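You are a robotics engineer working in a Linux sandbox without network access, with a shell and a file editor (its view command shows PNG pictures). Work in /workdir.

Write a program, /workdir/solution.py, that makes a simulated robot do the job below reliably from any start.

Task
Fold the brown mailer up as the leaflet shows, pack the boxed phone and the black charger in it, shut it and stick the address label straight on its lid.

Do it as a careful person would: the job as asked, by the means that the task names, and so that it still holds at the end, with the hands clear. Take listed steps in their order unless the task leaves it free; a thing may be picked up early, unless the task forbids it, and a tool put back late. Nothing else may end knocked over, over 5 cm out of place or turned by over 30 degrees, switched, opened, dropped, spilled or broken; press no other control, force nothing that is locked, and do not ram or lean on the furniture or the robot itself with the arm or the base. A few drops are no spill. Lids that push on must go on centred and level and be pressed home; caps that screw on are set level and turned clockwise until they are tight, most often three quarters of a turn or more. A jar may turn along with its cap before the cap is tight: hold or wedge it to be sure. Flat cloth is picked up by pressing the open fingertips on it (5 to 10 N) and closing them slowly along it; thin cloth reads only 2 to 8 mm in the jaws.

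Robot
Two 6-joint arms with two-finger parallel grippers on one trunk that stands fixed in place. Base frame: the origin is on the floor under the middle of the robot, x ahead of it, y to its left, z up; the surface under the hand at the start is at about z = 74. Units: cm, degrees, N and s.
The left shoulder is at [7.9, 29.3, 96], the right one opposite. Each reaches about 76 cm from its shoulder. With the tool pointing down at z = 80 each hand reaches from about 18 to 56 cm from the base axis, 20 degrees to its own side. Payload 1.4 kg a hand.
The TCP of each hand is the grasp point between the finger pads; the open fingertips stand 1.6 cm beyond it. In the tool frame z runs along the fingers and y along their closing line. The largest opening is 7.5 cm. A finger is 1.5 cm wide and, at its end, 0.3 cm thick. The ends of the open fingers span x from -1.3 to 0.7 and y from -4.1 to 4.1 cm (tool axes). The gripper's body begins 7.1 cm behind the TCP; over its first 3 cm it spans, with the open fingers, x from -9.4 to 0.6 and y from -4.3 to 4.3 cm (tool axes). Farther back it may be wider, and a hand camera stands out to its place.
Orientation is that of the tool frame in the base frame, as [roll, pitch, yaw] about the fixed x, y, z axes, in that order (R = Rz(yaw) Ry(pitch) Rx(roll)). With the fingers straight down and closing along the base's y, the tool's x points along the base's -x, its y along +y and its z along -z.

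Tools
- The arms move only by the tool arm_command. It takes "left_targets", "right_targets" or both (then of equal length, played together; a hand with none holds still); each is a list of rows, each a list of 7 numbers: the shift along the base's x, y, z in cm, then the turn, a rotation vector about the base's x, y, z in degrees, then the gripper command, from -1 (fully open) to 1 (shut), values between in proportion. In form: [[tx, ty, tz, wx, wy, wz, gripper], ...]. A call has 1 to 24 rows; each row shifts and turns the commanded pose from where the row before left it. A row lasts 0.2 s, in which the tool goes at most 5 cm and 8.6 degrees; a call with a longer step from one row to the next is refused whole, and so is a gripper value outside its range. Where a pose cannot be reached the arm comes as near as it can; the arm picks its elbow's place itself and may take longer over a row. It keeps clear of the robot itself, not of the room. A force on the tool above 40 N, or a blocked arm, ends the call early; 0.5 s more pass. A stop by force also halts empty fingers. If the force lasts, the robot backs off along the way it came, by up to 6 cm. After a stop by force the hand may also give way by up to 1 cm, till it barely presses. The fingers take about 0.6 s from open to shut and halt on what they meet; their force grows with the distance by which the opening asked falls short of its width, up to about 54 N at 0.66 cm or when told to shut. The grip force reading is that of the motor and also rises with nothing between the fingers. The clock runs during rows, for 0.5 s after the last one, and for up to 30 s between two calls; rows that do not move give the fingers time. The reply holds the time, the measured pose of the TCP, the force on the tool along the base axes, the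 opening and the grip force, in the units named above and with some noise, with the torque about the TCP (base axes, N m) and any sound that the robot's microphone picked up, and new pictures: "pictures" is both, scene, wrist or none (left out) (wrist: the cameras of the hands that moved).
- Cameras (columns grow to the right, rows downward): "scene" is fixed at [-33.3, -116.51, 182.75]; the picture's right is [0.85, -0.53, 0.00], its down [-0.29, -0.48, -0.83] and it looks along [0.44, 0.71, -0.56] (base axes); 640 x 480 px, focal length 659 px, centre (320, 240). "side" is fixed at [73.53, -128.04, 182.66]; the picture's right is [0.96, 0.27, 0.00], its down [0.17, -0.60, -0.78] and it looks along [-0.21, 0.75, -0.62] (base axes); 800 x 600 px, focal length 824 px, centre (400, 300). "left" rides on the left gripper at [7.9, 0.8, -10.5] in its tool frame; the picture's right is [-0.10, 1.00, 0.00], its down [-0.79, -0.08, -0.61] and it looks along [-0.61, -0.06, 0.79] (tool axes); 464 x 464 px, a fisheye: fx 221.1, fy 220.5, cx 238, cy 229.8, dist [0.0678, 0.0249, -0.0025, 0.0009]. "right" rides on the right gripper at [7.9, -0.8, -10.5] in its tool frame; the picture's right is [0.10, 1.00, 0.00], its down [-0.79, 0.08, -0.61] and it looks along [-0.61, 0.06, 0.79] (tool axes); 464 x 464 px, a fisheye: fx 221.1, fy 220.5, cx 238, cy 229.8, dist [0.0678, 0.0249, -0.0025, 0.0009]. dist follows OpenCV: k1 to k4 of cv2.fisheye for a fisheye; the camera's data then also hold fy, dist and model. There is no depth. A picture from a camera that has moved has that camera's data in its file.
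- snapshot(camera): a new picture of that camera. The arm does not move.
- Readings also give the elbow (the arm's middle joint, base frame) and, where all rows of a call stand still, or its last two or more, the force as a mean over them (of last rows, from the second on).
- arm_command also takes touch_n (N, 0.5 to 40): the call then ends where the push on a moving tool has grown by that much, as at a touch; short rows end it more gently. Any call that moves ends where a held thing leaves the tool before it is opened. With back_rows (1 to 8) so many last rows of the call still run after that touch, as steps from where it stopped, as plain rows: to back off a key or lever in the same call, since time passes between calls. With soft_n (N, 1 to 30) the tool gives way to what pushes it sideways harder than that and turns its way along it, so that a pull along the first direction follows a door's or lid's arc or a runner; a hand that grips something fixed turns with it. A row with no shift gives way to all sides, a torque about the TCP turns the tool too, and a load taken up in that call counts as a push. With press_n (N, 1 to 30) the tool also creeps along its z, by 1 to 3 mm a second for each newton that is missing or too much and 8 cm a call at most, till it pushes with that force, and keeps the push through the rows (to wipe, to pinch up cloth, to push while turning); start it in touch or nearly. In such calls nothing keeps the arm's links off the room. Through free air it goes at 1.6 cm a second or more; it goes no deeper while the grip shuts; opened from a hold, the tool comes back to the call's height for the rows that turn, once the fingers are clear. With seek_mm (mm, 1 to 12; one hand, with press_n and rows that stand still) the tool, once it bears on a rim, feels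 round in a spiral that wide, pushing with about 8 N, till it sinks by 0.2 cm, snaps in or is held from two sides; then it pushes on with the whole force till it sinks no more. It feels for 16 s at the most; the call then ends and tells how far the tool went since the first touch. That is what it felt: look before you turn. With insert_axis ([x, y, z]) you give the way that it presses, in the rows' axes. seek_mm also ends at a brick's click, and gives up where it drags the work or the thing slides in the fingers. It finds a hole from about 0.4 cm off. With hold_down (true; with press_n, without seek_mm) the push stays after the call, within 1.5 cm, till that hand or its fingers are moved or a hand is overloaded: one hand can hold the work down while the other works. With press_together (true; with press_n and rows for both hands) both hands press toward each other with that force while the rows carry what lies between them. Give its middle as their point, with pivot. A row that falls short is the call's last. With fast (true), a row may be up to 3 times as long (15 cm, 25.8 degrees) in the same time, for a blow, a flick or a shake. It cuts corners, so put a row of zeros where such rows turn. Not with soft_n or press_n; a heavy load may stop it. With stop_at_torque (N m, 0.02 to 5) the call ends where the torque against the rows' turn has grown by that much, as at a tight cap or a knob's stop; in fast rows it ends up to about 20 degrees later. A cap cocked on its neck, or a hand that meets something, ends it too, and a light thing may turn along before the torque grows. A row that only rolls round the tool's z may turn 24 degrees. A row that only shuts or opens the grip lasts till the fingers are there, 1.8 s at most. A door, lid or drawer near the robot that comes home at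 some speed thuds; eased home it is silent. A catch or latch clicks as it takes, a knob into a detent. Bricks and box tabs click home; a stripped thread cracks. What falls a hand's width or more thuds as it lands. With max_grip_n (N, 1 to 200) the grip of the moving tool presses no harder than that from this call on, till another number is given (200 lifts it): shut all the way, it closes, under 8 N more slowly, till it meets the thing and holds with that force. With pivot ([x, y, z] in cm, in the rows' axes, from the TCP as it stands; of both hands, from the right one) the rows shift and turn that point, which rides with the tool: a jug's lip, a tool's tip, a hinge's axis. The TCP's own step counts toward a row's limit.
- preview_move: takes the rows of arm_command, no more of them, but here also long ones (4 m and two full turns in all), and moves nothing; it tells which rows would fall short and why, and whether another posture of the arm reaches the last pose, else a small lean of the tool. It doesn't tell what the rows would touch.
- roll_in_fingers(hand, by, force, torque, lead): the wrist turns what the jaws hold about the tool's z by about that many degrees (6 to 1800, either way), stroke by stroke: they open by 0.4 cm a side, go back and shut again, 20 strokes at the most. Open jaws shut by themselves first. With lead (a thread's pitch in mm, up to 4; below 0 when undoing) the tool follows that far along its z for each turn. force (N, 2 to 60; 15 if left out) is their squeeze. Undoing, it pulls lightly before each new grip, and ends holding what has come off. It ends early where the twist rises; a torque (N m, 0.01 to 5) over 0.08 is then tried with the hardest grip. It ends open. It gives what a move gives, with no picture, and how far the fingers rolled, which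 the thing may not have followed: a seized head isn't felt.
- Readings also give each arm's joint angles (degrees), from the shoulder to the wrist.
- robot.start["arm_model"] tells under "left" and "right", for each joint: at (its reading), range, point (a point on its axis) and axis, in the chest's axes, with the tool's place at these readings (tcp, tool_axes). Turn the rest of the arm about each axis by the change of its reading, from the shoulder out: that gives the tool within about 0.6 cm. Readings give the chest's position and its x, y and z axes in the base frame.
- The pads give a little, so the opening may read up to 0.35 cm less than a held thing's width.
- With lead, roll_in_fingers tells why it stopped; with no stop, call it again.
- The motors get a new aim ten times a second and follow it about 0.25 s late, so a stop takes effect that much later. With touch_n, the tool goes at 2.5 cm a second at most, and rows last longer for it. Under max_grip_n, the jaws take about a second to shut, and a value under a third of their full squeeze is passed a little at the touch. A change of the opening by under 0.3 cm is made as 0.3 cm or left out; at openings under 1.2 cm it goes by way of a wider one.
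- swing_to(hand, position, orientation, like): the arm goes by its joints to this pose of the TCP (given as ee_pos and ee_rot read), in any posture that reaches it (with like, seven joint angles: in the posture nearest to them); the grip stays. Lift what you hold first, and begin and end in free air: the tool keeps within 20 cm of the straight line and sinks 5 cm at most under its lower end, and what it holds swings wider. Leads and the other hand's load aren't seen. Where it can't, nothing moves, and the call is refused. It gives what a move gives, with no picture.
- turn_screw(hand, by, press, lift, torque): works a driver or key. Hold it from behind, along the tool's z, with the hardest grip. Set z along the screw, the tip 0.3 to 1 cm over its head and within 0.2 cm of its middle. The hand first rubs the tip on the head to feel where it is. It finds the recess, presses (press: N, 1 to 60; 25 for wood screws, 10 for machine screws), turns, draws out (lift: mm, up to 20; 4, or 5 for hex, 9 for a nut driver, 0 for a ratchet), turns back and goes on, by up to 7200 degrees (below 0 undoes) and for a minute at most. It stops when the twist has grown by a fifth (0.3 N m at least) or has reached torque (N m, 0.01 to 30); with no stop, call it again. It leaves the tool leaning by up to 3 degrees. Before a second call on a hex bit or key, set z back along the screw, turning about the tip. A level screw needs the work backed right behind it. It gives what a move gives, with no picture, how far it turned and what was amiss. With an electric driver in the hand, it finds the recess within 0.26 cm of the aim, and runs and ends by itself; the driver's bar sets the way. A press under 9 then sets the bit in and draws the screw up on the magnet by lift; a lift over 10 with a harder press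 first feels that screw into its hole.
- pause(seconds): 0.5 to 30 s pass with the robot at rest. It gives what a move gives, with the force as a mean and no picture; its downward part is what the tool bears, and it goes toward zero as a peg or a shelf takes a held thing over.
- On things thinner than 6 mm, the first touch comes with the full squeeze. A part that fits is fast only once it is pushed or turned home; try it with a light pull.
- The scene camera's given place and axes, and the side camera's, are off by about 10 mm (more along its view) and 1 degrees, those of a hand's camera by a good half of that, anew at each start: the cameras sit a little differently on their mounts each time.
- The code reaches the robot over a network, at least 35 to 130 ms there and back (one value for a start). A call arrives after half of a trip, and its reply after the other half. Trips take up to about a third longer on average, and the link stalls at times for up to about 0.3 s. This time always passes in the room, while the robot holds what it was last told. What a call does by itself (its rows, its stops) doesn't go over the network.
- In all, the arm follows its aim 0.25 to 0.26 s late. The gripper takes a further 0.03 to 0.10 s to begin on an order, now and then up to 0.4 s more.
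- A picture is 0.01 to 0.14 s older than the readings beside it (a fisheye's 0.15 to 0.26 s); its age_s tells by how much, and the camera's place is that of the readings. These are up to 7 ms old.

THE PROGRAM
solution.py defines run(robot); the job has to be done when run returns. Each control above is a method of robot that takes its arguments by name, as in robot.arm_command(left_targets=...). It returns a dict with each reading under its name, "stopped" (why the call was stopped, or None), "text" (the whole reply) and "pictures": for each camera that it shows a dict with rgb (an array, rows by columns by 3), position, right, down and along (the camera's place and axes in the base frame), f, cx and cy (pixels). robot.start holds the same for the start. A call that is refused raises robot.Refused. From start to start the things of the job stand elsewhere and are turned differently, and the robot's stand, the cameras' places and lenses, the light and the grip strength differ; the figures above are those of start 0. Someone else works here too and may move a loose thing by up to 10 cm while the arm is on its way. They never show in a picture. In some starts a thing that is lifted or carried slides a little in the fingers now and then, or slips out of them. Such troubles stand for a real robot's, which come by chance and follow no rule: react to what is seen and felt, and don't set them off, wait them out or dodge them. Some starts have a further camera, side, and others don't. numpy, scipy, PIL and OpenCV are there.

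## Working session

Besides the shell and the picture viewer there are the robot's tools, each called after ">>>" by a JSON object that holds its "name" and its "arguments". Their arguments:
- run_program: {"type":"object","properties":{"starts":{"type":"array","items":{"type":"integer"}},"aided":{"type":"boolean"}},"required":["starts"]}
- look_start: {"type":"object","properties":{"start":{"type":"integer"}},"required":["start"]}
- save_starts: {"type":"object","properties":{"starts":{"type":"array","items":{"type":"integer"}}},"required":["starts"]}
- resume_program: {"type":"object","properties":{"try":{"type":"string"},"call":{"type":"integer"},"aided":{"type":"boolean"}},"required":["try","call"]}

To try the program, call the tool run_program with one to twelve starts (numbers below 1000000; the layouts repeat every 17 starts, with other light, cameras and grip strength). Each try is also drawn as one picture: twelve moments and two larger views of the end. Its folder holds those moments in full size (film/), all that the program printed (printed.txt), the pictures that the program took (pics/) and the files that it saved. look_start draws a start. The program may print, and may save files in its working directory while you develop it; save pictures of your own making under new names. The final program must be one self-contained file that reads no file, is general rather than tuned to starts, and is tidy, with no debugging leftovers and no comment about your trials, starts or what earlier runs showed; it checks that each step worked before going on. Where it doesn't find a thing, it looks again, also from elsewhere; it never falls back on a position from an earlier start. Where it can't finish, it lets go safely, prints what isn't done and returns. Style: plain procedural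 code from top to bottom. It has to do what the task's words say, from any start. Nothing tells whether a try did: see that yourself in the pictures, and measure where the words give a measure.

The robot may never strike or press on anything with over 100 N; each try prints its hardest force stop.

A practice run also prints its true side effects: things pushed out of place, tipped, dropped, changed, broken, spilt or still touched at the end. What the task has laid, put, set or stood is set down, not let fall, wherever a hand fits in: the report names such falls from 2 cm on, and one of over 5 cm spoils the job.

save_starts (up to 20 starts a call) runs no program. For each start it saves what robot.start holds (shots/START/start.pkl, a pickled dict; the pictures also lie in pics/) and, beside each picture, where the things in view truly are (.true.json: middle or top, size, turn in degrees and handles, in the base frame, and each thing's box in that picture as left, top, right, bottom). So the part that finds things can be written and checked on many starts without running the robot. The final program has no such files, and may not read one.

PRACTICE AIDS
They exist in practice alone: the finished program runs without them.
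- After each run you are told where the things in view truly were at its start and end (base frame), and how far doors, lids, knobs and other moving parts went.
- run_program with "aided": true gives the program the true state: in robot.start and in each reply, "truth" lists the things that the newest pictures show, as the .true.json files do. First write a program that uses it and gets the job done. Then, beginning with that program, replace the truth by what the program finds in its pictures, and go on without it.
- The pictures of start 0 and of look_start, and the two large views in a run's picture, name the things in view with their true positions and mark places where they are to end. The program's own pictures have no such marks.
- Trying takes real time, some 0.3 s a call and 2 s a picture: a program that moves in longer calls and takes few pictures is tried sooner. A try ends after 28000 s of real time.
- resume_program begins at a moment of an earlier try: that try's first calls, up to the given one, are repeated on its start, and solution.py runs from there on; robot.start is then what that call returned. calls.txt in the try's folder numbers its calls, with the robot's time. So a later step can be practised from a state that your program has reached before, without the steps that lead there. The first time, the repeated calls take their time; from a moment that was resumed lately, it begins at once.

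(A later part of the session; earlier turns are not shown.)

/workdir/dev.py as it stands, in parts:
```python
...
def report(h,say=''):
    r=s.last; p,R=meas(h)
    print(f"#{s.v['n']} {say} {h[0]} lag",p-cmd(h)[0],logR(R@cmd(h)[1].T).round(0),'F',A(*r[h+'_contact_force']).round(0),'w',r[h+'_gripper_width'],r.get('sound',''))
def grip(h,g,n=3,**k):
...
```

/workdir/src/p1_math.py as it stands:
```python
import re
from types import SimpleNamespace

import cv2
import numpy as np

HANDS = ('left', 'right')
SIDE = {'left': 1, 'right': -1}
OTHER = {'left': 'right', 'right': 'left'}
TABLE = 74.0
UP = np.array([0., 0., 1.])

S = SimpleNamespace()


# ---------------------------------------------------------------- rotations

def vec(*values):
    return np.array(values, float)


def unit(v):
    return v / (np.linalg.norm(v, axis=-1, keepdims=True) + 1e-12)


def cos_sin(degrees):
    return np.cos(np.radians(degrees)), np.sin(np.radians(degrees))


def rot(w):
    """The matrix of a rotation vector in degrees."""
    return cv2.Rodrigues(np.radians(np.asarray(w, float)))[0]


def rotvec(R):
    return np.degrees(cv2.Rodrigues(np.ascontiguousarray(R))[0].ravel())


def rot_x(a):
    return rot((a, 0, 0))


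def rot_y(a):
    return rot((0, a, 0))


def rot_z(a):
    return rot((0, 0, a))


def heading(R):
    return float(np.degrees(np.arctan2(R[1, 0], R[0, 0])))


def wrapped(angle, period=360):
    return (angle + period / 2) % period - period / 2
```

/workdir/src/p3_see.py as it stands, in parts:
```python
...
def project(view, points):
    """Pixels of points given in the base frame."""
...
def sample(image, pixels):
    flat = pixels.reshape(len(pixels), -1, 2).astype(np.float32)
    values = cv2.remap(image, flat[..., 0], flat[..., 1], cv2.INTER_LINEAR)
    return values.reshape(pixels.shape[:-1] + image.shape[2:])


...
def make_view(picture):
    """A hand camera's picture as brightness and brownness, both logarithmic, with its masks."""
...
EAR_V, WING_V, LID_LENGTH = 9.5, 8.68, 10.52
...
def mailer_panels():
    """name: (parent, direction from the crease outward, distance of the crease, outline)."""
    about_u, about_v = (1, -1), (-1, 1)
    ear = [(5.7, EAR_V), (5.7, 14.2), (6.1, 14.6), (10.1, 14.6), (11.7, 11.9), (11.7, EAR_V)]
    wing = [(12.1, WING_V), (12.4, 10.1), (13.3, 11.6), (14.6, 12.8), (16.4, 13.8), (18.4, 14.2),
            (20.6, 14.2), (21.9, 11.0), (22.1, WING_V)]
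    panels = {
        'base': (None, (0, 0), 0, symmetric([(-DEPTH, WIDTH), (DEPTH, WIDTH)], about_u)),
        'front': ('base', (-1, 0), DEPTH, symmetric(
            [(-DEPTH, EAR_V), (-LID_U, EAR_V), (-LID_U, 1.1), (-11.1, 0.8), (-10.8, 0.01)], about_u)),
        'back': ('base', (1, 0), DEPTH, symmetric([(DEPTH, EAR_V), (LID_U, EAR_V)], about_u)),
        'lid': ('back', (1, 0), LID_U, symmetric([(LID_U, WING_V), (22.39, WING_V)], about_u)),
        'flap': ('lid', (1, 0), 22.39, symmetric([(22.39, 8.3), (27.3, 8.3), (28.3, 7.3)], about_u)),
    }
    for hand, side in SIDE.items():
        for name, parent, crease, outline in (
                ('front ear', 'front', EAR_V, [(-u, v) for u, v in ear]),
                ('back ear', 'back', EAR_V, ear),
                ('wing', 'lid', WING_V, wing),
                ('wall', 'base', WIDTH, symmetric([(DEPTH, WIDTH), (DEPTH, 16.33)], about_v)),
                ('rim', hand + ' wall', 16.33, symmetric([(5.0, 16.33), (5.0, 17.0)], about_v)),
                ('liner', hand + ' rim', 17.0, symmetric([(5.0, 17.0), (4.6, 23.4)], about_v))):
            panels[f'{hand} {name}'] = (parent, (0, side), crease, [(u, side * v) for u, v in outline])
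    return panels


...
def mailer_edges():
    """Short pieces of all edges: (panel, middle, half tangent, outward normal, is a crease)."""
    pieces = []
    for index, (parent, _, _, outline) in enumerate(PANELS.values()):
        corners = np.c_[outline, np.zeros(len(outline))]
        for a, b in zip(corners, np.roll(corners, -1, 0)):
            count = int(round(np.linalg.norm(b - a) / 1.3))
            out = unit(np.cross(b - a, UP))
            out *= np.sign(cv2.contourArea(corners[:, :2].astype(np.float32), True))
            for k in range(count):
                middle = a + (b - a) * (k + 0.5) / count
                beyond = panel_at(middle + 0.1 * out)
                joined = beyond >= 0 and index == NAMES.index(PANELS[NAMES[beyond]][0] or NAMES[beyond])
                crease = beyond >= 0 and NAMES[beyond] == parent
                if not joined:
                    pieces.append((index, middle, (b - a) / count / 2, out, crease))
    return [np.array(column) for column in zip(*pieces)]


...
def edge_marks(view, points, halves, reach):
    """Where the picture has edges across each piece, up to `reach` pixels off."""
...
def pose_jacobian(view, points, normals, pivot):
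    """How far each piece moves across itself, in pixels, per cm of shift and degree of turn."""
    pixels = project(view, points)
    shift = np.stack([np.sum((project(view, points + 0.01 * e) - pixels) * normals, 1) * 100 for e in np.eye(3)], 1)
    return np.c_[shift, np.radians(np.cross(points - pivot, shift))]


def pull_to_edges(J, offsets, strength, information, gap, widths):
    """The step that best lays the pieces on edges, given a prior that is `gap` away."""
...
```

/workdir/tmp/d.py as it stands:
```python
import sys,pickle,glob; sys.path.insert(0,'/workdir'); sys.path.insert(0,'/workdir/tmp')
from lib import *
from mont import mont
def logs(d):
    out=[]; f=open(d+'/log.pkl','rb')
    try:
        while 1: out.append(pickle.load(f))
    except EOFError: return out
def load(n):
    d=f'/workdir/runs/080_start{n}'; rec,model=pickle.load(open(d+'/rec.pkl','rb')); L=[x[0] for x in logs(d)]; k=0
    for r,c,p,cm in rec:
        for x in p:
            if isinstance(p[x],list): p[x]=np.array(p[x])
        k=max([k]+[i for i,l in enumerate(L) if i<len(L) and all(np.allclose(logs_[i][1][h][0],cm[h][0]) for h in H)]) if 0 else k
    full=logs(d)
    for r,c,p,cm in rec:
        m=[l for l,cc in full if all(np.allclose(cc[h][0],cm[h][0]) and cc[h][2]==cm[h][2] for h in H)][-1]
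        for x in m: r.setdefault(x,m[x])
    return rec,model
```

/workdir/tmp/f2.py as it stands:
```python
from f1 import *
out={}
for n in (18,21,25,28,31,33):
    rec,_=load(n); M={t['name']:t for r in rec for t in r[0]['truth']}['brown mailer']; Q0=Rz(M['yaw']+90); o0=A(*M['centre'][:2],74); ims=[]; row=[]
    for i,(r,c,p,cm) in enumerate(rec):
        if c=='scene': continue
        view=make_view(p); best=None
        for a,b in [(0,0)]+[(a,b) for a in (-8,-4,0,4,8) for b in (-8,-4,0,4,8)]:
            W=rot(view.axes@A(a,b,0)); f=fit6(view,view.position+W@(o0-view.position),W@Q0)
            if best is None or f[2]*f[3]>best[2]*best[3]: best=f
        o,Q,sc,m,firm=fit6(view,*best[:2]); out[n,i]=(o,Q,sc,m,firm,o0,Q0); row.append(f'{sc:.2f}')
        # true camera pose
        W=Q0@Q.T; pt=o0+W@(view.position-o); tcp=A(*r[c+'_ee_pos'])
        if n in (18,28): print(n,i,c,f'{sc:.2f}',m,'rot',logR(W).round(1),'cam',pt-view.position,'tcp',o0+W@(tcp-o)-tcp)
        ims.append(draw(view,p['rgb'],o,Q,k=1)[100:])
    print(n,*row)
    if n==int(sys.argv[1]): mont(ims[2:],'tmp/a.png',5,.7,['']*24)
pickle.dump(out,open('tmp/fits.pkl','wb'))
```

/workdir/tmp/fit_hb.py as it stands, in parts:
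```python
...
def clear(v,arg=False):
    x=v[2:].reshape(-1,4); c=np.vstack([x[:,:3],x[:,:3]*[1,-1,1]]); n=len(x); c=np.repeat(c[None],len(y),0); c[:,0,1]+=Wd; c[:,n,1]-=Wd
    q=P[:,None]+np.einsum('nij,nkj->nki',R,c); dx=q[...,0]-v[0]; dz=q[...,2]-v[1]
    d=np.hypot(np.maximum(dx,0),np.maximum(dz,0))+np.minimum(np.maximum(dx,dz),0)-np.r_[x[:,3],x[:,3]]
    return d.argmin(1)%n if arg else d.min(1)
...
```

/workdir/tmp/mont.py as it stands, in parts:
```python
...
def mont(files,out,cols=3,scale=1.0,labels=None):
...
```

View /workdir/tmp/a.png

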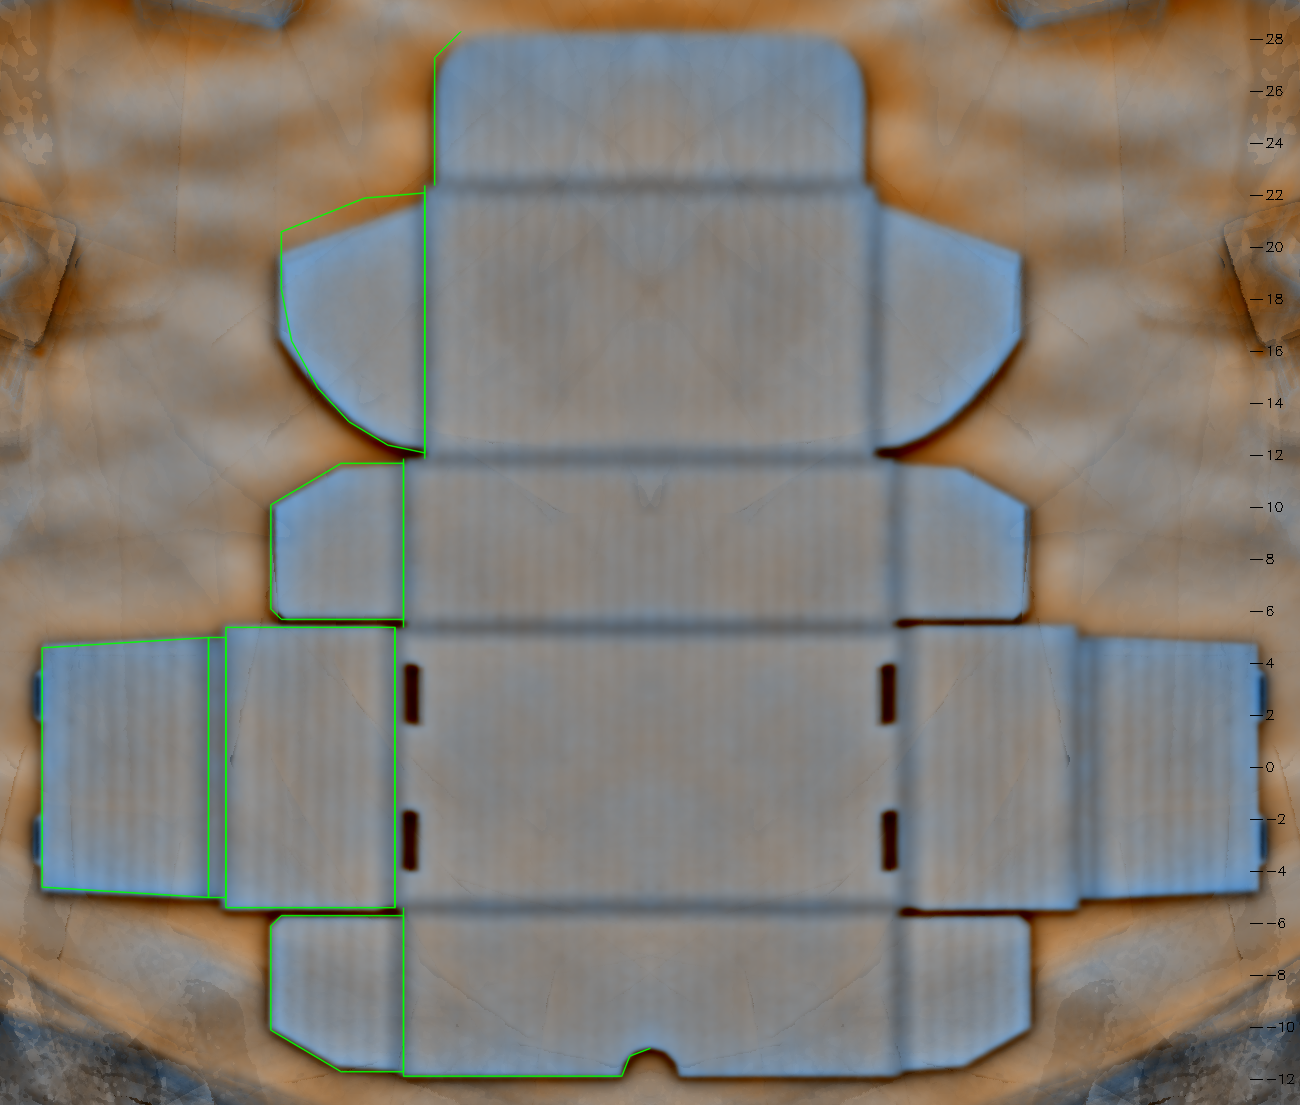

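```bash
cd /workdir; python - <<'E'
s=open('src/p3_see.py').read()
s=s.replace("(10.1, 14.6), (11.7, 11.9), (11.7, EAR_V)]","(10.1, 14.6), (11.55, 12.1), (11.7, EAR_V)]")
s=s.replace("""[(12.1, WING_V), (12.4, 10.1), (13.3, 11.6), (14.6, 12.8), (16.4, 13.8), (18.4, 14.2),
            (20.6, 14.2), (21.9, 11.0), (22.1, WING_V)]""","""[(12.2, WING_V), (12.45, 10.0), (13.35, 11.5), (14.7, 12.9), (16.5, 14.27), (19.75, 14.27),
            (21.7, WING_V)]""")
s=s.replace("[(22.39, 8.3), (27.3, 8.3), (28.3, 7.3)]","[(22.39, 8.3), (27.0, 8.15), (27.9, 7.6), (28.25, 6.7)]")
s=s.replace("(4.6, 23.4)","(4.75, 23.42)")
s=s.replace("""    return [np.array(column) for column in zip(*pieces)]""","""    for u in (-3.4, -2.3, 2.3, 3.4):
        for v, out in ((8.9, 1), (9.45, -1), (-8.9, -1), (-9.45, 1)):
            pieces.append((0, vec(u, v, 0), vec(0.5, 0, 0), vec(0, out, 0), False))
    return [np.array(column) for column in zip(*pieces)]""")
open('src/p3_see.py','w').write(s)
E
python tmp/f2.py 18 | grep -v rot; cat > tmp/k1.py <<'E'
from f1 import *
from scipy.optimize import least_squares
F=pickle.load(open('tmp/fits.pkl','rb'))
MASS=[(2,1.2,.5),(3,1.0,.5),(5,1.0,1)]
def grav(arm,q):
    p,R,P,Ax=arm.fk(q); tau=np.zeros(6)
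    for j,c,m in ((1,(P[1]+P[2])/2,1.3),(2,(P[2]+P[3])/2,1.0),(3,P[4],.4),(4,P[5],.4),(5,p+R@A(-2,0,-10),.8)):
        for i in range(j+1): tau[i]+=np.cross(c-P[i],A(0,0,-9.81*m))@Ax[i]/100
    return tau
DATA={}
for n in (18,21,25,28,31,33):
    rec,model=load(n)
    for h in H:
        arm=Arm(model[h]); D=[]
        for i,(r,c,p,cm) in enumerate(rec):
            if c!=h: continue
            view=make_view(p); q=np.array(r[h+'_joint angles'])[[0,1,3,4,5,6]]; D.append((i,q,view.position,view.axes,A(*r[h+'_ee_pos']),eul(r[h+'_ee_rot']),F[n,i],grav(arm,q),arm.jac(q),A(*r[h+'_contact_force'])))
        DATA[n,h]=D
pickle.dump(DATA,open('tmp/kd.pkl','wb'))
for d in DATA[18,'left']: print(d[1],d[7].round(1),d[5].T@(d[2]-d[4]))
E
python tmp/k1.py; cat > tmp/k2.py <<'E'
from f1 import *
from scipy.optimize import least_squares
DATA=pickle.load(open('tmp/kd.pkl','rb'))
def resid(D,dq,mount,c=np.zeros(6),M=np.zeros(3),raw=False):
    out=[]
    for i,q,cp,cR,p,R,(o,Q,sc,m,firm,o0,Q0),tau,J,Fc in D:
        d=J@np.radians(dq+c*tau); W=rot(np.degrees(d[3:]))
        # true camera
        tp=p+d[:3]+W@(cp-p+R@mount[:3]); tW=W@rot(R@mount[3:])
        # mailer as seen in the read frame
        op=cp+tW.T@(o0+A(M[0],M[1],0)-tp); Qp=tW.T@rot_z(M[2])@Q0
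        w=rotvec(Qp@Q.T); e=np.r_[op-(cp+rot(w)@(o-cp)),w]
        C=np.linalg.inv(firm)+np.diag([.04]*3+[.08]*3)**2
        out.append(np.r_[e[:3]+np.cross(np.radians(w),p-cp),w] if raw else np.linalg.cholesky(np.linalg.inv(C)).T@e)
    return np.array(out)
if __name__=='__main__':
  for useg in (0,1):
    for key,D in DATA.items():
        f=lambda x:np.r_[resid(D,x[:6],x[6:12],x[12:18]*useg,x[18:]).ravel(),x[:6]/4,x[6:12]/.6,x[12:18]/1,x[18:]/(.05,.05,.3)]
        r=least_squares(f,np.zeros(21),loss='soft_l1'); x=r.x; e=resid(D,x[:6],x[6:12],x[12:18]*useg,x[18:],True)
        print(key,'dq',x[:6].round(1),'mount',x[6:12].round(1),'c',x[12:18].round(2) if useg else '','rms',np.sqrt((e**2).mean(0)).round(2),'cost',round(r.cost))
E
python tmp/k2.py
```

```text
18 0.68 0.71 0.68 0.71 0.71 0.73 0.74 0.73 0.74 0.82 0.70 0.67 0.67 0.68 0.69 0.69 0.73 0.79 0.75 0.70 0.72 0.72 0.78 0.72
21 0.67 0.74 0.65 0.73 0.73 0.79 0.73 0.78 0.66 0.72 0.65 0.68 0.69 0.72 0.73 0.79 0.79 0.72 0.71 0.71 0.71 0.73 0.73 0.78
25 0.67 0.74 0.64 0.74 0.65 0.75 0.69 0.69 0.67 0.74 0.63 0.67 0.64 0.70 0.63 0.76 0.76 0.80 0.79 0.75 0.75 0.75 0.79 0.75
28 0.75 0.74 0.74 0.74 0.78 0.76 0.77 0.75 0.74 0.72 0.73 0.78 0.76 0.76 0.76 0.76 0.68 0.78 0.79 0.75 0.71 0.77 0.78 0.73
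31 0.76 0.71 0.75 0.72 0.74 0.72 0.78 0.77 0.81 0.81 0.73 0.72 0.73 0.84 0.74 0.73 0.75 0.71 0.76 0.65 0.71 0.61 0.67 0.69
33 0.73 0.63 0.76 0.65 0.75 0.68 0.76 0.77 0.74 0.75 0.70 0.75 0.73 0.77 0.74 0.71 0.71 0.69 0.72 0.68 0.67 0.68 0.68 0.66
[20.4  7.9 94.9 68.1 87.6 21.3] [ 0.   6.6  5.5  0.3  0.1 -0. ] [  7.91   0.77 -10.46]
[20.4  7.9 94.9 68.1 87.6 21.1] [ 0.   6.6  5.5  0.3  0.1 -0. ] [  7.9    0.76 -10.42]
[-1.5  7.1 93.7 57.4 89.4 -1.3] [ 0.   6.9  5.8  0.6  0.  -0. ] [  7.94   0.73 -10.41]
[21.5 26.2 91.7 44.4 86.8 23.2] [ 0.   9.3  5.6  0.5  0.1 -0. ] [  7.9    0.76 -10.39]
[ 31.1  23.5 105.5  21.1 107.   26.3] [ 0.   9.   5.6  0.9 -0.1  0. ] [  7.91   0.74 -10.42]
[ 26.9  22.3 104.5  54.4  72.9  25.4] [ 0.   7.9  4.7 -0.1  0.3 -0. ] [  7.88   0.78 -10.43]
[ 21.7  18.6 107.8  54.1  89.9  79. ] [0.  7.6 4.9 0.1 0.2 0. ] [  7.93   0.71 -10.4 ]
[ 21.8  12.  111.2  49.6  71.8 -27.7] [ 0.   6.9  5.1  0.2  0.1 -0. ] [  7.9    0.81 -10.42]
[ 37.6  10.8 124.1  13.2  80.2 -53.9] [ 0.   7.   5.5  1.  -0.   0.1] [  7.94   0.75 -10.4 ]
[ 10.6   3.8 132.1  22.6  43.6 -74.6] [0.  5.7 5.1 0.7 0.3 0. ] [  7.95   0.77 -10.4 ]
[ 48.5  -1.3 138.8  12.2  82.2 -43.4] [ 0.   5.1  5.3  0.9 -0.   0. ] [  7.91   0.78 -10.42]
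[ -1.5   3.7 105.3  58.8  89.3  -2. ] [ 0.   6.1  5.5  0.4  0.  -0. ] [  7.91   0.76 -10.43]
(18, 'left') dq [-1.5  1.6 -1.2  6.1 -0.6  2.2] mount [-0.2 -0.1  0.3  0.4  0.4 -0. ] c  rms [0.13 0.23 0.17 0.19 0.22 0.17] cost 71
(18, 'right') dq [ 1.  -1.   1.7 -3.6  0.9 -0.3] mount [-0.1  0.3 -0.7 -0.3 -0.6 -0.1] c  rms [0.09 0.16 0.14 0.35 0.19 0.16] cost 35
(21, 'left') dq [-1.   0.5  0.1  2.9 -0.7 -0.6] mount [ 0.7  0.7 -0.2 -0.3  0.4 -0.1] c  rms [0.13 0.16 0.11 0.39 0.23 0.19] cost 72
(21, 'right') dq [-0.4 -0.   0.5  0.3  0.3 -3.1] mount [ 0.1 -0.5  0.3 -0.1 -0.2  0. ] c  rms [0.17 0.12 0.19 0.3  0.62 0.27] cost 43
(25, 'left') dq [-0.1 -0.7  0.3 -3.3 -0.5  2. ] mount [ 0.5  0.3 -0.8 -0.  -0.2 -0.1] c  rms [0.09 0.17 0.08 0.17 0.16 0.12] cost 47
(25, 'right') dq [ 0.1  0.2  0.1 -0.4  1.3  0.3] mount [ 0.3  0.4 -0.5 -0.   0.3 -0.1] c  rms [0.09 0.11 0.16 0.26 0.26 0.14] cost 27
(28, 'left') dq [-1.1 -1.1  1.6 -3.2 -2.6  2.7] mount [-0.4 -0.1  0.4  0.  -0.2  0.1] c  rms [0.09 0.14 0.16 0.26 0.14 0.15] cost 52
(28, 'right') dq [-1.6  1.5 -1.   2.8 -2.2 -5. ] mount [-0.9 -0.4  0.4  0.4 -0.4  0. ] c  rms [0.11 0.29 0.16 0.25 0.24 0.17] cost 49
(31, 'left') dq [ 0.5  0.1 -0.1 -0.   1.4 -0.5] mount [-0.7  0.3  1.  -0.5 -0.6 -0. ] c  rms [0.08 0.14 0.07 0.26 0.19 0.19] cost 28
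(31, 'right') dq [ 0.   0.5 -0.6  1.5  1.3 -0.6] mount [ 0.4  0.4 -0.8 -0.8  0.4 -0.1] c  rms [0.17 0.21 0.28 0.45 0.41 0.25] cost 32
(33, 'left') dq [ 0.2 -1.2  1.5 -5.5 -1.  -1.3] mount [-0.3  0.4 -0.  -0.4 -0.6  0.1] c  rms [0.14 0.17 0.18 0.22 0.2  0.16] cost 64
(33, 'right') dq [-0.8  0.2  0.6  0.6  0.7  4.4] mount [-0.4  0.1  1.  -0.3 -0.3  0.1] c  rms [0.12 0.15 0.15 0.44 0.29 0.16] cost 57
(18, 'left') dq [-1.4  1.4 -1.5  5.9 -0.8  2.3] mount [-0.3 -0.1  0.4  0.2  0.5 -0.1] c [-0.   -0.03  0.09  0.51  0.41  0.36] rms [0.1  0.19 0.13 0.23 0.17 0.17] cost 64
(18, 'right') dq [ 1.  -2.4  1.6 -3.4  0.9 -0.1] mount [-0.1  0.3 -0.5 -0.3 -0.5 -0.1] c [-0.    0.1   0.07  0.23  0.49 -0.28] rms [0.09 0.17 0.12 0.33 0.19 0.16] cost 29
(21, 'left') dq [-1.4  0.1  0.6  3.1 -0.8 -0.3] mount [ 0.7  0.6  0.2 -0.6  0.5 -0.1] c [-0.    0.   -0.2   1.01  0.31 -0.32] rms [0.12 0.12 0.1  0.4  0.21 0.19] cost 61
(21, 'right') dq [-0.2 -0.5  0.9  0.5  0.3 -3. ] mount [ 0.2 -0.5  0.5  0.1 -0.1  0. ] c [-0.    0.02 -0.13  0.76  0.14 -0.67] rms [0.15 0.11 0.19 0.33 0.63 0.27] cost 37
(25, 'left') dq [ 0.1 -2.4  1.3 -3.3 -0.5  2. ] mount [ 0.5  0.3 -0.6 -0.  -0.1 -0.1] c [-0.    0.11 -0.03  0.23  0.72  0.77] rms [0.11 0.24 0.07 0.13 0.15 0.12] cost 42
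(25, 'right') dq [ 0.1 -0.7  0.8 -0.2  1.2  0.4] mount [ 0.3  0.4 -0.3  0.   0.3 -0.1] c [ 0.    0.06 -0.12  0.32  0.35 -0.25] rms [0.08 0.09 0.16 0.25 0.18 0.14] cost 24
(28, 'left') dq [-0.9 -3.3  3.5 -2.9 -2.5  2.8] mount [-0.4 -0.1  0.7  0.1 -0.1  0. ] c [-0.    0.18 -0.33  0.52  0.27 -0.05] rms [0.08 0.18 0.09 0.18 0.13 0.16] cost 40
(28, 'right') dq [-1.7  0.8  0.1  2.8 -2.4 -5. ] mount [-0.9 -0.4  0.6  0.6 -0.3  0.1] c [ 0.    0.03 -0.21  0.58  0.44 -0.65] rms [0.11 0.27 0.16 0.22 0.22 0.15] cost 46
(31, 'left') dq [ 0.6 -0.5 -0.   0.1  1.4 -0.3] mount [-0.7  0.3  1.2 -0.6 -0.5 -0. ] c [ 0.    0.03 -0.03  0.39  0.24  0.3 ] rms [0.06 0.11 0.07 0.25 0.14 0.17] cost 25
(31, 'right') dq [ 0.1 -0.3 -0.3  1.6  1.2 -0.3] mount [ 0.5  0.4 -0.5 -0.6  0.5 -0.1] c [-0.    0.04 -0.05  0.5   0.3  -0.78] rms [0.16 0.19 0.28 0.44 0.37 0.25] cost 29
(33, 'left') dq [ 0.2 -3.   3.1 -5.1 -1.  -1.2] mount [-0.2  0.3  0.3 -0.5 -0.4  0.1] c [ 0.    0.16 -0.3   0.6   0.29  0.01] rms [0.14 0.18 0.12 0.16 0.28 0.15] cost 52
(33, 'right') dq [-0.8 -0.8  1.2  0.7  0.6  4.6] mount [-0.4  0.1  1.2 -0.1 -0.2  0.1] c [ 0.    0.05 -0.1   0.59  0.23 -0.71] rms [0.11 0.11 0.14 0.42 0.21 0.15] cost 53
```

```bash
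cd /workdir; cat > tmp/k3.py <<'E'
from k2 import *
X={}
for key,D in DATA.items():
    f=lambda x:np.r_[resid(D,x[:6],x[6:12],x[12:18]*0,x[18:]).ravel(),x[:6]/4,x[6:12]/.6,x[12:18]/1,x[18:]/(.05,.05,.3)]
    X[key]=least_squares(f,np.zeros(21),loss='soft_l1').x
pickle.dump(X,open('tmp/kx.pkl','wb'))
acc={0:[],1:[]}
for (n,h),D in DATA.items():
    rec,_=load(n)
    for k in (0,1):
        i,q,cp,cR,p,R=D[k][:6]; view=make_view(rec[i][2]); m=X[n,h][6:12]
        view.position=R.T@(cp-p)+m[:3]; view.axes=rot(m[3:])@R.T@cR
        ys=np.arange(-7,7,.025); zs=np.arange(-7,3,.025)
        P=np.stack([np.full((len(zs),len(ys)),.7),*np.meshgrid(ys,zs)],-1); acc[k].append(V.sample(view.tones,V.project(view,P))[...,0])
ims=[]
for k in (0,1):
    for im in (acc[k][6],np.mean(acc[k],0)):
        g=cv2.cvtColor(np.clip(230+im*110,0,255).astype(np.uint8),cv2.COLOR_GRAY2BGR)
        for y in (-3.75,0,3.75): cv2.line(g,(int((y+7)*40),0),(int((y+7)*40),400),(0,255,0))
        cv2.line(g,(0,int(8.6*40)),(560,int(8.6*40)),(0,255,0)); ims.append(g)
mont(ims,'tmp/a.png',2,1.2,['']*4)
E
python tmp/k3.py
```

```text
(no output)
```

View /workdir/tmp/a.png

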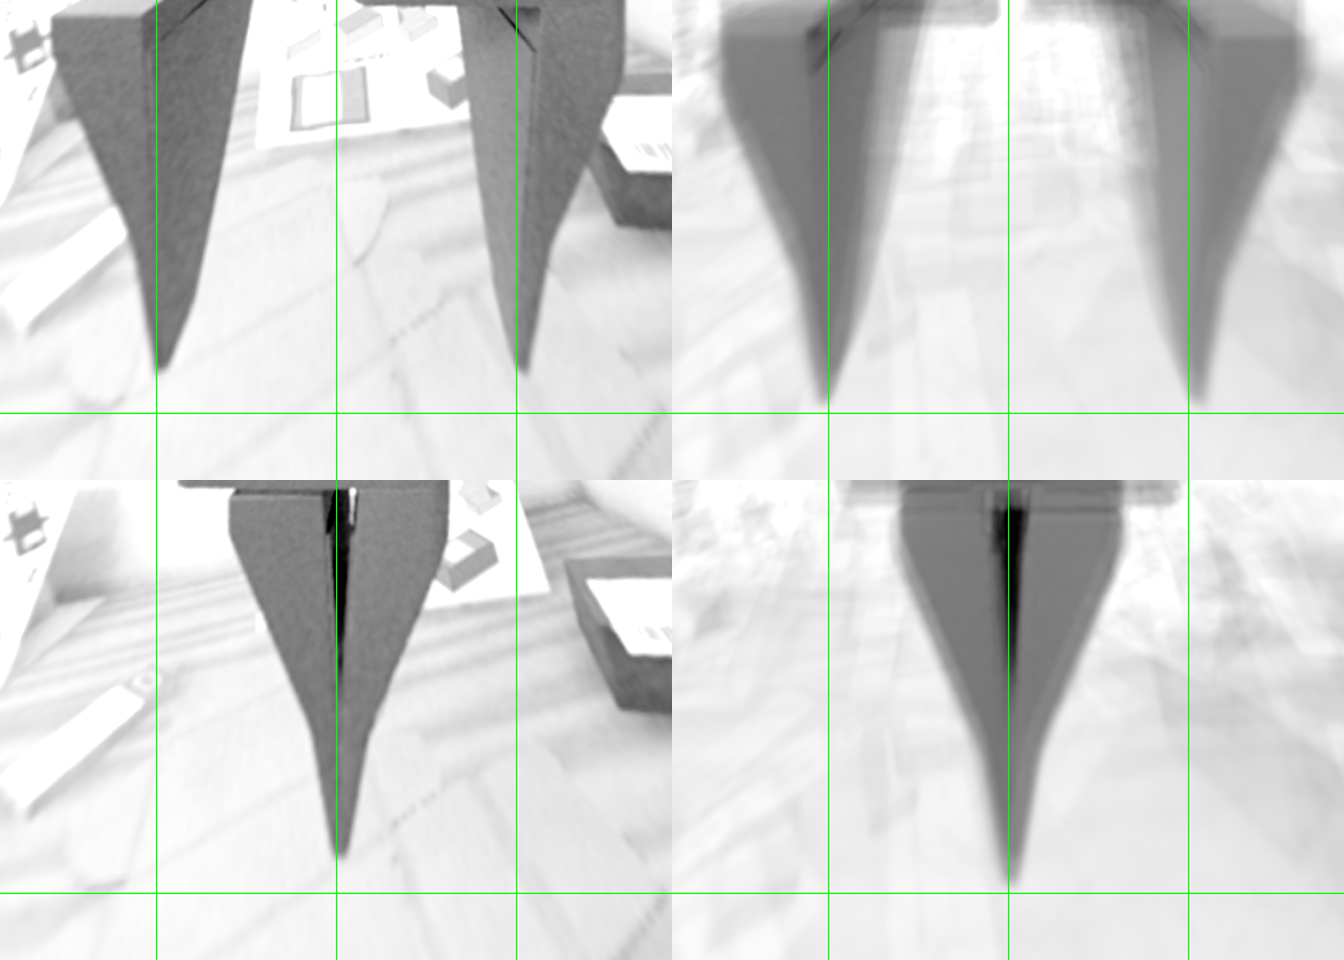

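```bash
cd /workdir; cat > tmp/k4.py <<'E'
from k2 import *
X=pickle.load(open('tmp/kx.pkl','rb'))
ZS=np.array([.7,.1,-.5,-1.1,-2,-2.7,-3.4,-4.1,-4.8]); TH=np.interp(ZS,[-5.65,-1.4,.92],[2.25,.62,.22]); TIP=1.2; XP=.7
def pieces(w,TH,TIP):
    sl=np.gradient(TH,ZS); P=[];Hf=[]
    for sg in (1,-1):
        P+=[A(XP,sg*(w/2+t),z) for t,z in zip(TH,ZS)]; Hf+=[A(0,sg*k,1)*.25 for k in sl]
        P+=[A(XP,sg*(w/2+.07),TIP)]; Hf+=[A(0,.06,0)]
    return np.array(P),np.array(Hf)
VV={}
for (n,h),D in DATA.items():
    rec,_=load(n); VV[n,h]=[]
    for k in (0,1):
        i,q,cp,cR,p,R=D[k][:6]; v=make_view(rec[i][2]); v.p0=R.T@(cp-p); v.R0=R.T@cR; v.clear[:]=1; v.w=rec[i][0][h+'_gripper_width']; VV[n,h].append(v)
def fit(vs,TH,TIP):
    m=np.zeros(6); info=np.diag(1/A(.6,.6,.6,.5,.5,.5)**2)
    for reach,widths in ((25,np.geomspace(12,3,10)),(8,np.geomspace(3,1,6)),(4,[1,.7,.5,.5])):
        Js,O,St=[],[],[]
        for v in vs:
            v.position=v.p0+m[:3]; v.axes=rot(m[3:])@v.R0; P,Hf=pieces(v.w,TH,TIP)
            px,nr,off,st,ok=edge_marks(v,P,Hf,reach); 
            steps=np.arange(-reach-2,reach+3); pr=V.sample(v.tones,px[:,None]+nr[:,None]*steps[:,None])[...,0]
            outw=np.sign(np.sum((V.project(v,P+np.where(Hf[:,2:]==0,A(0,0,.1),A(0,.1,0)*np.sign(P[:,1:2])))-px)*nr,1))
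            jump=(pr[:,4:]-pr[:,:-4])*outw[:,None]; st=st*np.clip(jump/.5-.3,0,1)
            Js.append(-pose_jacobian(v,P,nr,v.position)); O.append(off); St.append(st)
        J,off,st=map(np.vstack,(Js,O,St)); d,firm=pull_to_edges(J,off,st,info,-m,widths); m=m+d
    k=(st*np.exp(-.5*(off/1.5)**2)).argmax(1); r=off[np.arange(len(k)),k]-J@d
    return m,r,firm
for it in range(4):
    R_=[];E=[]
    for key,vs in VV.items():
        m,r,firm=fit(vs,TH,TIP); R_.append(r); x=X[key][6:12]; arm=A(0,0,1.6)-vs[0].p0
        e=(m-x)[:3]+np.cross(np.radians((m-x)[3:]),arm); E.append(np.r_[e,(m-x)[3:]])
        if it==3: print(key,m.round(2),x.round(2),e.round(2),np.abs(r).mean().round(2),vs[0].w,vs[1].w)
    r=np.median(R_,0).reshape(4,-1); print(r.round(1)); print('mean',np.mean(E,0),'sd',np.std(E,0))
    sgn=np.array([1,-1,1,-1])[:,None]*np.sign(np.sum((V.project(vs[0],A(.7,.1,0))-V.project(vs[0],A(.7,0,0)))*unit(((V.project(vs[0],A(.7,0,1))-V.project(vs[0],A(.7,0,0)))[::-1]*(1,-1)))))
    TH=TH+(r*sgn).mean(0)[:-1]*.05; print(TH,TIP)
E
python tmp/k4.py | tail -32
```

```text
mean [-0.09 -0.04  0.15  0.11  0.7   0.15] sd [0.1  0.12 0.15 0.24 0.29 0.16]
[0.24 0.35 0.45 0.55 0.83 1.11 1.39 1.69 1.97] 1.2
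[[-0.  -0.  -0.1 -0.1  0.  -0.1 -0.2 -0.2 -0.3 -0.3]
 [-0.1 -0.1 -0.2 -0.2 -0.1 -0.  -0.   0.2  0.2 -0.1]
 [ 0.4  0.3  0.3  0.2  0.2  0.  -0.1 -0.2 -0.4 -0.1]
 [-0.2 -0.2 -0.2 -0.2 -0.1 -0.   0.1  0.1  0.3 -0.1]]
mean [-0.12 -0.04  0.17  0.09  0.54  0.15] sd [0.1  0.12 0.15 0.16 0.2  0.22]
[0.24 0.34 0.44 0.55 0.83 1.11 1.4  1.7  1.98] 1.2
[[-0.  -0.  -0.1 -0.1 -0.  -0.1 -0.2 -0.1 -0.1 -0.3]
 [-0.1 -0.1 -0.2 -0.1 -0.   0.  -0.   0.2  0.1 -0.1]
 [ 0.2  0.2  0.2  0.1  0.1 -0.  -0.1 -0.1 -0.2 -0.1]
 [-0.1 -0.1 -0.1 -0.1 -0.   0.   0.1  0.1  0.2 -0.1]]
mean [-0.13 -0.04  0.19  0.1   0.43  0.15] sd [0.1  0.12 0.15 0.15 0.2  0.23]
[0.23 0.34 0.44 0.55 0.83 1.11 1.4  1.7  1.99] 1.2
(18, 'left') [-0.41 -0.11  0.32  0.22  0.5  -0.25] [-0.21 -0.13  0.25  0.43  0.4  -0.03] [-0.19  0.09  0.08] 0.25 7.5 0.0
(18, 'right') [-0.29  0.58 -0.43 -0.13  0.03 -0.11] [-0.09  0.28 -0.75 -0.28 -0.59 -0.12] [-0.06  0.26  0.4 ] 0.08 7.5 0.0
(21, 'left') [ 0.45  0.66 -0.17 -0.29  0.5  -0.23] [ 0.68  0.66 -0.21 -0.32  0.43 -0.08] [-0.21  0.02  0.05] 0.18 7.5 0.0
(21, 'right') [-0.13 -0.38  0.32  0.11  0.19  0.54] [ 0.14 -0.46  0.27 -0.05 -0.18  0.03] [-0.2  -0.03  0.1 ] 0.19 7.5 0.0
(25, 'left') [ 0.24  0.19 -0.36  0.07  0.29 -0.03] [ 0.53  0.35 -0.76 -0.01 -0.2  -0.05] [-0.19 -0.18  0.46] 0.37 7.5 0.0
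(25, 'right') [-0.04  0.28 -0.33  0.02  0.42 -0.  ] [ 0.3   0.35 -0.53 -0.02  0.26 -0.07] [-0.31 -0.09  0.22] 0.12 7.5 0.0
(28, 'left') [-0.42 -0.15  0.55 -0.02  0.18  0.28] [-0.41 -0.1   0.35  0.01 -0.24  0.06] [ 0.08 -0.08  0.25] 0.18 7.5 0.0
(28, 'right') [-1.12 -0.42  0.38  0.43 -0.05  0.31] [-0.92 -0.43  0.4   0.4  -0.44  0.02] [-0.12 -0.04  0.03] 0.17 7.5 0.0
(31, 'left') [-0.92  0.19  0.98 -0.35 -0.02 -0.05] [-0.68  0.25  0.95 -0.54 -0.61 -0.03] [-0.11 -0.1   0.11] 0.11 7.51 0.0
(31, 'right') [ 0.25  0.56 -0.71 -0.36  0.57  0.41] [ 0.43  0.41 -0.78 -0.8   0.39 -0.08] [-0.15 -0.01  0.1 ] 0.25 7.51 0.0
(33, 'left') [-0.45  0.26  0.34 -0.26  0.09  0.25] [-0.27  0.38 -0.03 -0.45 -0.56  0.13] [-0.05 -0.17  0.45] 0.13 7.51 0.0
(33, 'right') [-0.65  0.02  0.99 -0.18  0.13  0.5 ] [-0.42  0.09  0.96 -0.29 -0.28  0.06] [-0.14 -0.15  0.09] 0.19 7.51 0.0
[[-0.  -0.1 -0.1 -0.1 -0.1 -0.1 -0.1 -0.1 -0.1 -0.3]
 [-0.1 -0.1 -0.1 -0.1  0.  -0.  -0.   0.1  0.1 -0.1]
 [ 0.1  0.2  0.1  0.1  0.  -0.1 -0.1 -0.1 -0.1 -0.1]
 [-0.  -0.  -0.  -0.   0.   0.1  0.1  0.   0.1 -0.1]]
mean [-0.14 -0.04  0.2   0.1   0.37  0.15] sd [0.1  0.12 0.15 0.15 0.19 0.23]
[0.23 0.33 0.44 0.55 0.83 1.12 1.41 1.71 1.99] 1.2
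```

```bash
cd /workdir; cat >> tmp/k4.py <<'E'
pickle.dump({k:fit(vs,TH,TIP) for k,vs in VV.items()},open('tmp/km.pkl','wb'))
E
python tmp/k4.py >/dev/null; cat > tmp/k5.py <<'E'
from k2 import *
KM=pickle.load(open('tmp/km.pkl','rb')); X=pickle.load(open('tmp/kx.pkl','rb')); keys=list(DATA)
def res(key,x,g,mode,raw=False):
    D=DATA[key]; out=[]; qp=None
    for k,d in enumerate(D):
        tau=d[7]; dq=x[:6]+g[3:9]*tau*('c' in mode)+g[9:15]*np.tanh(tau/.1)*('b' in mode)
        if 'm' in mode and k>1: dq=dq+g[15:21]*np.sign(d[1]-D[k-1][1])
        if 'f' in mode: dq=dq+g[15:21]*(d[8][:3].T@d[9])/100
        out.append(resid([d],dq,x[6:12],np.zeros(6),x[12:15],raw)[0])
    if raw: return np.array(out)
    m,r,firm=KM[key]; C=np.linalg.inv(firm*.2)+np.diag([.03]*3+[.05]*3)**2
    return np.r_[np.ravel(out),np.linalg.cholesky(np.linalg.inv(C)).T@(x[6:12]-m-np.r_[g[:3],0,0,0]),x[:6]/3,x[12:15]/(.04,.04,.2)]
def jac(f,x):
    f0=f(x); return f0,np.stack([(f(x+1e-3*e)-f0)/1e-3 for e in np.eye(len(x))],1)
for mode in ('','c','cb','cm','cf'):
    xs={k:np.r_[X[k][:12],0,0,0] for k in keys}; g=np.zeros(21)
    for it in range(3):
        Hh=np.zeros((15*12+21,)*2); b=np.zeros(15*12+21); cost=0
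        for i,k in enumerate(keys):
            f0,J=jac(lambda y:res(k,y[:15],y[15:],mode),np.r_[xs[k],g]); w=1/np.sqrt(1+f0**2/4); ix=np.r_[15*i:15*i+15,180:201]
            Hh[np.ix_(ix,ix)]+=(J.T*w)@J; b[ix]-=(J.T*w)@f0; cost+=(w*f0**2).sum()
        Hh[180:,180:]+=np.eye(21); b[180:]-=g; d=np.linalg.solve(Hh,b); g+=d[180:]
        for i,k in enumerate(keys): xs[k]=xs[k]+d[15*i:15*i+15]
    e=np.vstack([res(k,xs[k],g,mode,True) for k in keys])
    print(mode,round(cost),g[:3],g[3:9],g[9:15],g[15:],'rms',np.sqrt((e**2).mean(0)),'med',np.median(abs(e),0))
    if mode=='c': print(np.array([xs[k][:6] for k in keys]).std(0),np.array([xs[k][:6] for k in keys]).mean(0)); print(np.hstack([res((28,'left'),xs[28,'left'],g,mode,True),res((18,'left'),xs[18,'left'],g,mode,True)]))
E
time python tmp/k5.py
```

```text
 1500 [ 0.16  0.05 -0.18] [0. 0. 0. 0. 0. 0.] [0. 0. 0. 0. 0. 0.] [0. 0. 0. 0. 0. 0.] rms [0.14 0.25 0.2  0.33 0.31 0.18] med [0.08 0.11 0.13 0.2  0.17 0.12]
c 1414 [0.19 0.05 0.12] [ 0.    0.06 -0.12  0.53  0.48 -0.54] [0. 0. 0. 0. 0. 0.] [0. 0. 0. 0. 0. 0.] rms [0.13 0.23 0.2  0.32 0.28 0.18] med [0.07 0.11 0.14 0.17 0.14 0.12]
[1.   1.62 1.73 3.27 1.32 2.55] [-0.38 -1.09  1.05 -0.02 -0.23 -0.08]
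[[ 0.09  0.07  0.27  0.08  0.28  0.11  0.05 -0.17 -0.29  0.19  0.08  0.04]
 [ 0.08  0.08  0.28  0.02  0.24  0.11  0.08 -0.12 -0.28  0.09 -0.02 -0.03]
 [ 0.13  0.55  0.28 -0.25  0.15 -0.03  0.01 -0.42 -0.14 -0.22  0.04 -0.07]
 [ 0.1   0.12 -0.12  0.07  0.2   0.01  0.1  -0.07  0.29  0.23 -0.13  0.06]
 [ 0.   -0.07 -0.14  0.01  0.02 -0.2   0.    0.08  0.15  0.16 -0.04  0.03]
 [-0.17 -0.09 -0.15  0.03  0.09 -0.11  0.19 -0.02  0.15  0.18 -0.39 -0.11]
 [-0.03 -0.03 -0.03 -0.09 -0.16  0.06 -0.07 -0.31  0.24  0.5   0.29 -0.08]
 [-0.02  0.07  0.17  0.42  0.27  0.06  0.39 -0.17 -0.12  0.02  0.21 -0.06]
 [-0.14 -0.15  0.13  0.58  0.08  0.15  0.07  0.1  -0.06 -0.29 -0.26  0.38]
 [-0.05  0.21  0.35  0.37 -0.   -0.35  0.04 -0.71 -0.37 -0.47 -0.19 -0.14]
 [-0.27 -0.32  0.21  0.39  0.05 -0.01  0.29  0.42 -0.2  -0.09  0.1   0.02]
 [ 0.18  0.52  0.36 -0.41  0.12 -0.34  0.22 -0.59 -0.46 -0.45  0.13 -0.39]]
cb 1378 [0.21 0.05 0.14] [ 0.    0.08 -0.25  0.55 -0.51  0.23] [ 0.   -0.68  0.95  0.14  0.25 -0.1 ] [0. 0. 0. 0. 0. 0.] rms [0.14 0.23 0.2  0.32 0.29 0.18] med [0.07 0.1  0.14 0.17 0.14 0.11]
cm 1312 [0.16 0.05 0.12] [ 0.    0.07  0.    0.42  0.29 -1.02] [0. 0. 0. 0. 0. 0.] [-0.08  0.    0.02  0.   -0.1  -0.04] rms [0.13 0.23 0.2  0.3  0.28 0.16] med [0.08 0.11 0.13 0.18 0.14 0.1 ]
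cf 1386 [0.18 0.05 0.13] [ 0.    0.06 -0.11  0.52  0.5  -0.47] [0. 0. 0. 0. 0. 0.] [ 0.1   0.02 -0.09  0.17  0.31 -0.82] rms [0.13 0.23 0.2  0.31 0.28 0.18] med [0.07 0.1  0.14 0.17 0.14 0.1 ]
real	0m9.405s
user	0m9.530s
sys	0m0.072s
```

```bash
cd /workdir; cat > tmp/k6.py <<'E'
from k2 import *
KM=pickle.load(open('tmp/km.pkl','rb')); X=pickle.load(open('tmp/kx.pkl','rb')); keys=list(DATA)
C0=A(0,.0,0,.5,.4,0)
def res(key,x,mode,raw=False):
    D=DATA[key]; out=[]; qm=np.mean([d[1] for d in D],0); y=x[15:]
    for k,d in enumerate(D):
        dq=x[:6]+C0*d[7]; d=list(d)
        if mode=='gain': dq=dq+y*(d[1]-qm)/50
        if mode=='base': f=list(d[6]); f[5]=f[5]+y[:3]; d[6]=f
        if mode=='base6': f=list(d[6]); f[5]=A(0,0,96)+rot(y[3:])@(f[5]-A(0,0,96))+y[:3]; f[6]=rot(y[3:])@f[6]; d[6]=f
        if mode=='grav': dq=dq+y*d[7]/2
        if mode=='lash' and k>1: dq=dq+y*np.sign(d[1]-D[k-1][1])
        m=x[6:12]+(y if mode=='tool' else 0)
        out.append(resid([d],dq,m,np.zeros(6),x[12:15],raw)[0])
    if raw: return np.array(out)
    m,r,firm=KM[key]; C=np.linalg.inv(firm*.2)+np.diag([.03]*3+[.05]*3)**2
    return np.r_[np.ravel(out),np.linalg.cholesky(np.linalg.inv(C)).T@(x[6:12]-m-np.r_[.17,0.04,0,0,0,0]),x[:6]/3,x[12:15]/(.04,.04,.2),y/1.]
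for mode in ('','gain','base','base6','grav','lash','tool'):
    R={k:least_squares(lambda x:res(k,x,mode),np.r_[X[k][:12],np.zeros(9)],loss='soft_l1',f_scale=2,max_nfev=6) for k in keys}
    e=np.vstack([res(k,R[k].x,mode,True) for k in keys])
    print(mode,round(sum(2*r.cost for r in R.values())),'rms',np.sqrt((e**2).mean(0)),'med',np.median(abs(e),0),'y sd',np.std([r.x[15:] for r in R.values()],0),np.mean([r.x[15:] for r in R.values()],0))
    if mode in('base','base6'): print(np.array([np.r_[r.x[:6],r.x[15:]] for r in R.values()]).round(1))
E
time python tmp/k6.py
```

```text
 1910 rms [0.12 0.2  0.18 0.33 0.3  0.2 ] med [0.08 0.1  0.12 0.17 0.13 0.13] y sd [0. 0. 0. 0. 0. 0.] [0. 0. 0. 0. 0. 0.]
gain 1581 rms [0.13 0.17 0.17 0.35 0.29 0.25] med [0.07 0.09 0.11 0.2  0.14 0.16] y sd [0.44 0.35 0.13 0.08 0.13 0.09] [-0.18  0.29  0.07  0.14  0.01 -0.01]
base 1411 rms [0.13 0.17 0.17 0.33 0.3  0.22] med [0.07 0.1  0.11 0.17 0.14 0.15] y sd [0.71 0.17 0.12 0.   0.   0.  ] [ 0.01 -0.03 -0.06  0.    0.    0.  ]
[[-1.5  1.6 -1.6  5.8 -0.4  2.  -1.   0.1  0.   0.   0.   0. ]
 [ 0.7 -1.   1.2 -3.5  0.8 -0.3  0.7  0.  -0.2  0.   0.   0. ]
 [-0.7  0.4  0.   2.8 -0.8 -0.6 -1.1  0.  -0.   0.   0.   0. ]
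 [-0.4 -0.4  0.6  0.4  0.2 -3.2 -0.2 -0.3  0.1  0.   0.   0. ]
 [ 0.1 -0.9  0.3 -3.3 -0.6  2.   1.1 -0.1 -0.1  0.   0.   0. ]
 [ 0.4 -0.2  0.3 -0.4  1.1  0.3 -0.3  0.1  0.   0.   0.   0. ]
 [-0.7 -1.2  1.4 -3.4 -2.7  2.7  0.9 -0.5 -0.4  0.   0.   0. ]
 [-1.6  1.5 -1.1  2.7 -2.2 -5.1 -0.2 -0.   0.   0.   0.   0. ]
 [ 0.5 -0.4  0.1  0.   1.3 -0.5 -0.1  0.1  0.   0.   0.   0. ]
 [ 0.2  0.1 -0.4  1.3  1.2 -0.7 -0.3  0.  -0.1  0.   0.   0. ]
 [ 0.1 -1.5  1.5 -5.5 -1.2 -1.1  1.   0.  -0.1  0.   0.   0. ]
 [-0.4 -0.1  0.7  0.5  0.6  4.3 -0.5  0.1 -0.   0.   0.   0. ]]
base6 1457 rms [0.19 0.17 0.17 0.32 0.28 0.24] med [0.07 0.11 0.11 0.17 0.14 0.15] y sd [0.54 0.16 0.13 0.16 0.21 0.24] [ 0.12 -0.01 -0.03 -0.02  0.25 -0.06]
[[-1.5  1.5 -1.4  5.9 -0.5  2.1 -0.4  0.1  0.  -0.1  0.1  0.2]
 [ 0.9 -0.8  1.2 -3.5  0.8 -0.3  0.5 -0.1 -0.2 -0.2  0.2  0.3]
 [-1.   0.5 -0.1  2.8 -0.7 -0.7 -0.5  0.   0.1 -0.   0.2  0.4]
 [-0.4 -0.   0.6  0.4  0.2 -3.2 -0.1 -0.2  0.1 -0.1  0.5 -0.1]
 [ 0.2 -0.9  0.3 -3.3 -0.5  1.9  1.  -0.1 -0.1  0.1 -0.  -0.3]
 [ 0.3  0.2  0.3 -0.4  1.2  0.4 -0.1  0.2  0.1 -0.2  0.4 -0.2]
 [-0.7 -1.2  1.4 -3.4 -2.8  2.7  0.9 -0.4 -0.3 -0.1  0.1 -0.1]
 [-1.6  1.5 -1.1  2.7 -2.2 -5.1 -0.2  0.   0.   0.   0.1 -0.1]
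 [ 0.5  0.  -0.1  0.   1.4 -0.4 -0.   0.  -0.1  0.3  0.2  0. ]
 [ 0.1  0.6 -0.4  1.4  1.2 -0.6 -0.2  0.   0.  -0.2  0.7 -0.2]
 [ 0.2 -1.4  1.5 -5.5 -1.2 -1.1  0.9  0.1 -0.1  0.2  0.1 -0.4]
 [-0.6  0.2  0.7  0.6  0.5  4.4 -0.3  0.2  0.1  0.   0.5 -0.3]]
grav 2347 rms [0.26 0.22 0.19 0.34 0.31 0.24] med [0.1  0.11 0.12 0.17 0.16 0.14] y sd [0.   0.1  0.18 0.17 0.08 0.03] [-0.    0.05 -0.08 -0.2  -0.04 -0.02]
lash 1801 rms [0.14 0.19 0.18 0.33 0.29 0.21] med [0.08 0.1  0.12 0.18 0.14 0.13] y sd [0.08 0.04 0.05 0.02 0.04 0.03] [-0.1   0.03  0.02 -0.   -0.06 -0.04]
tool 2045 rms [0.15 0.2  0.17 0.35 0.31 0.24] med [0.09 0.11 0.11 0.19 0.15 0.15] y sd [0.11 0.09 0.09 0.13 0.13 0.07] [-0.01  0.02  0.05 -0.03 -0.04 -0.03]
real	0m11.960s
user	0m12.083s
sys	0m0.068s
```

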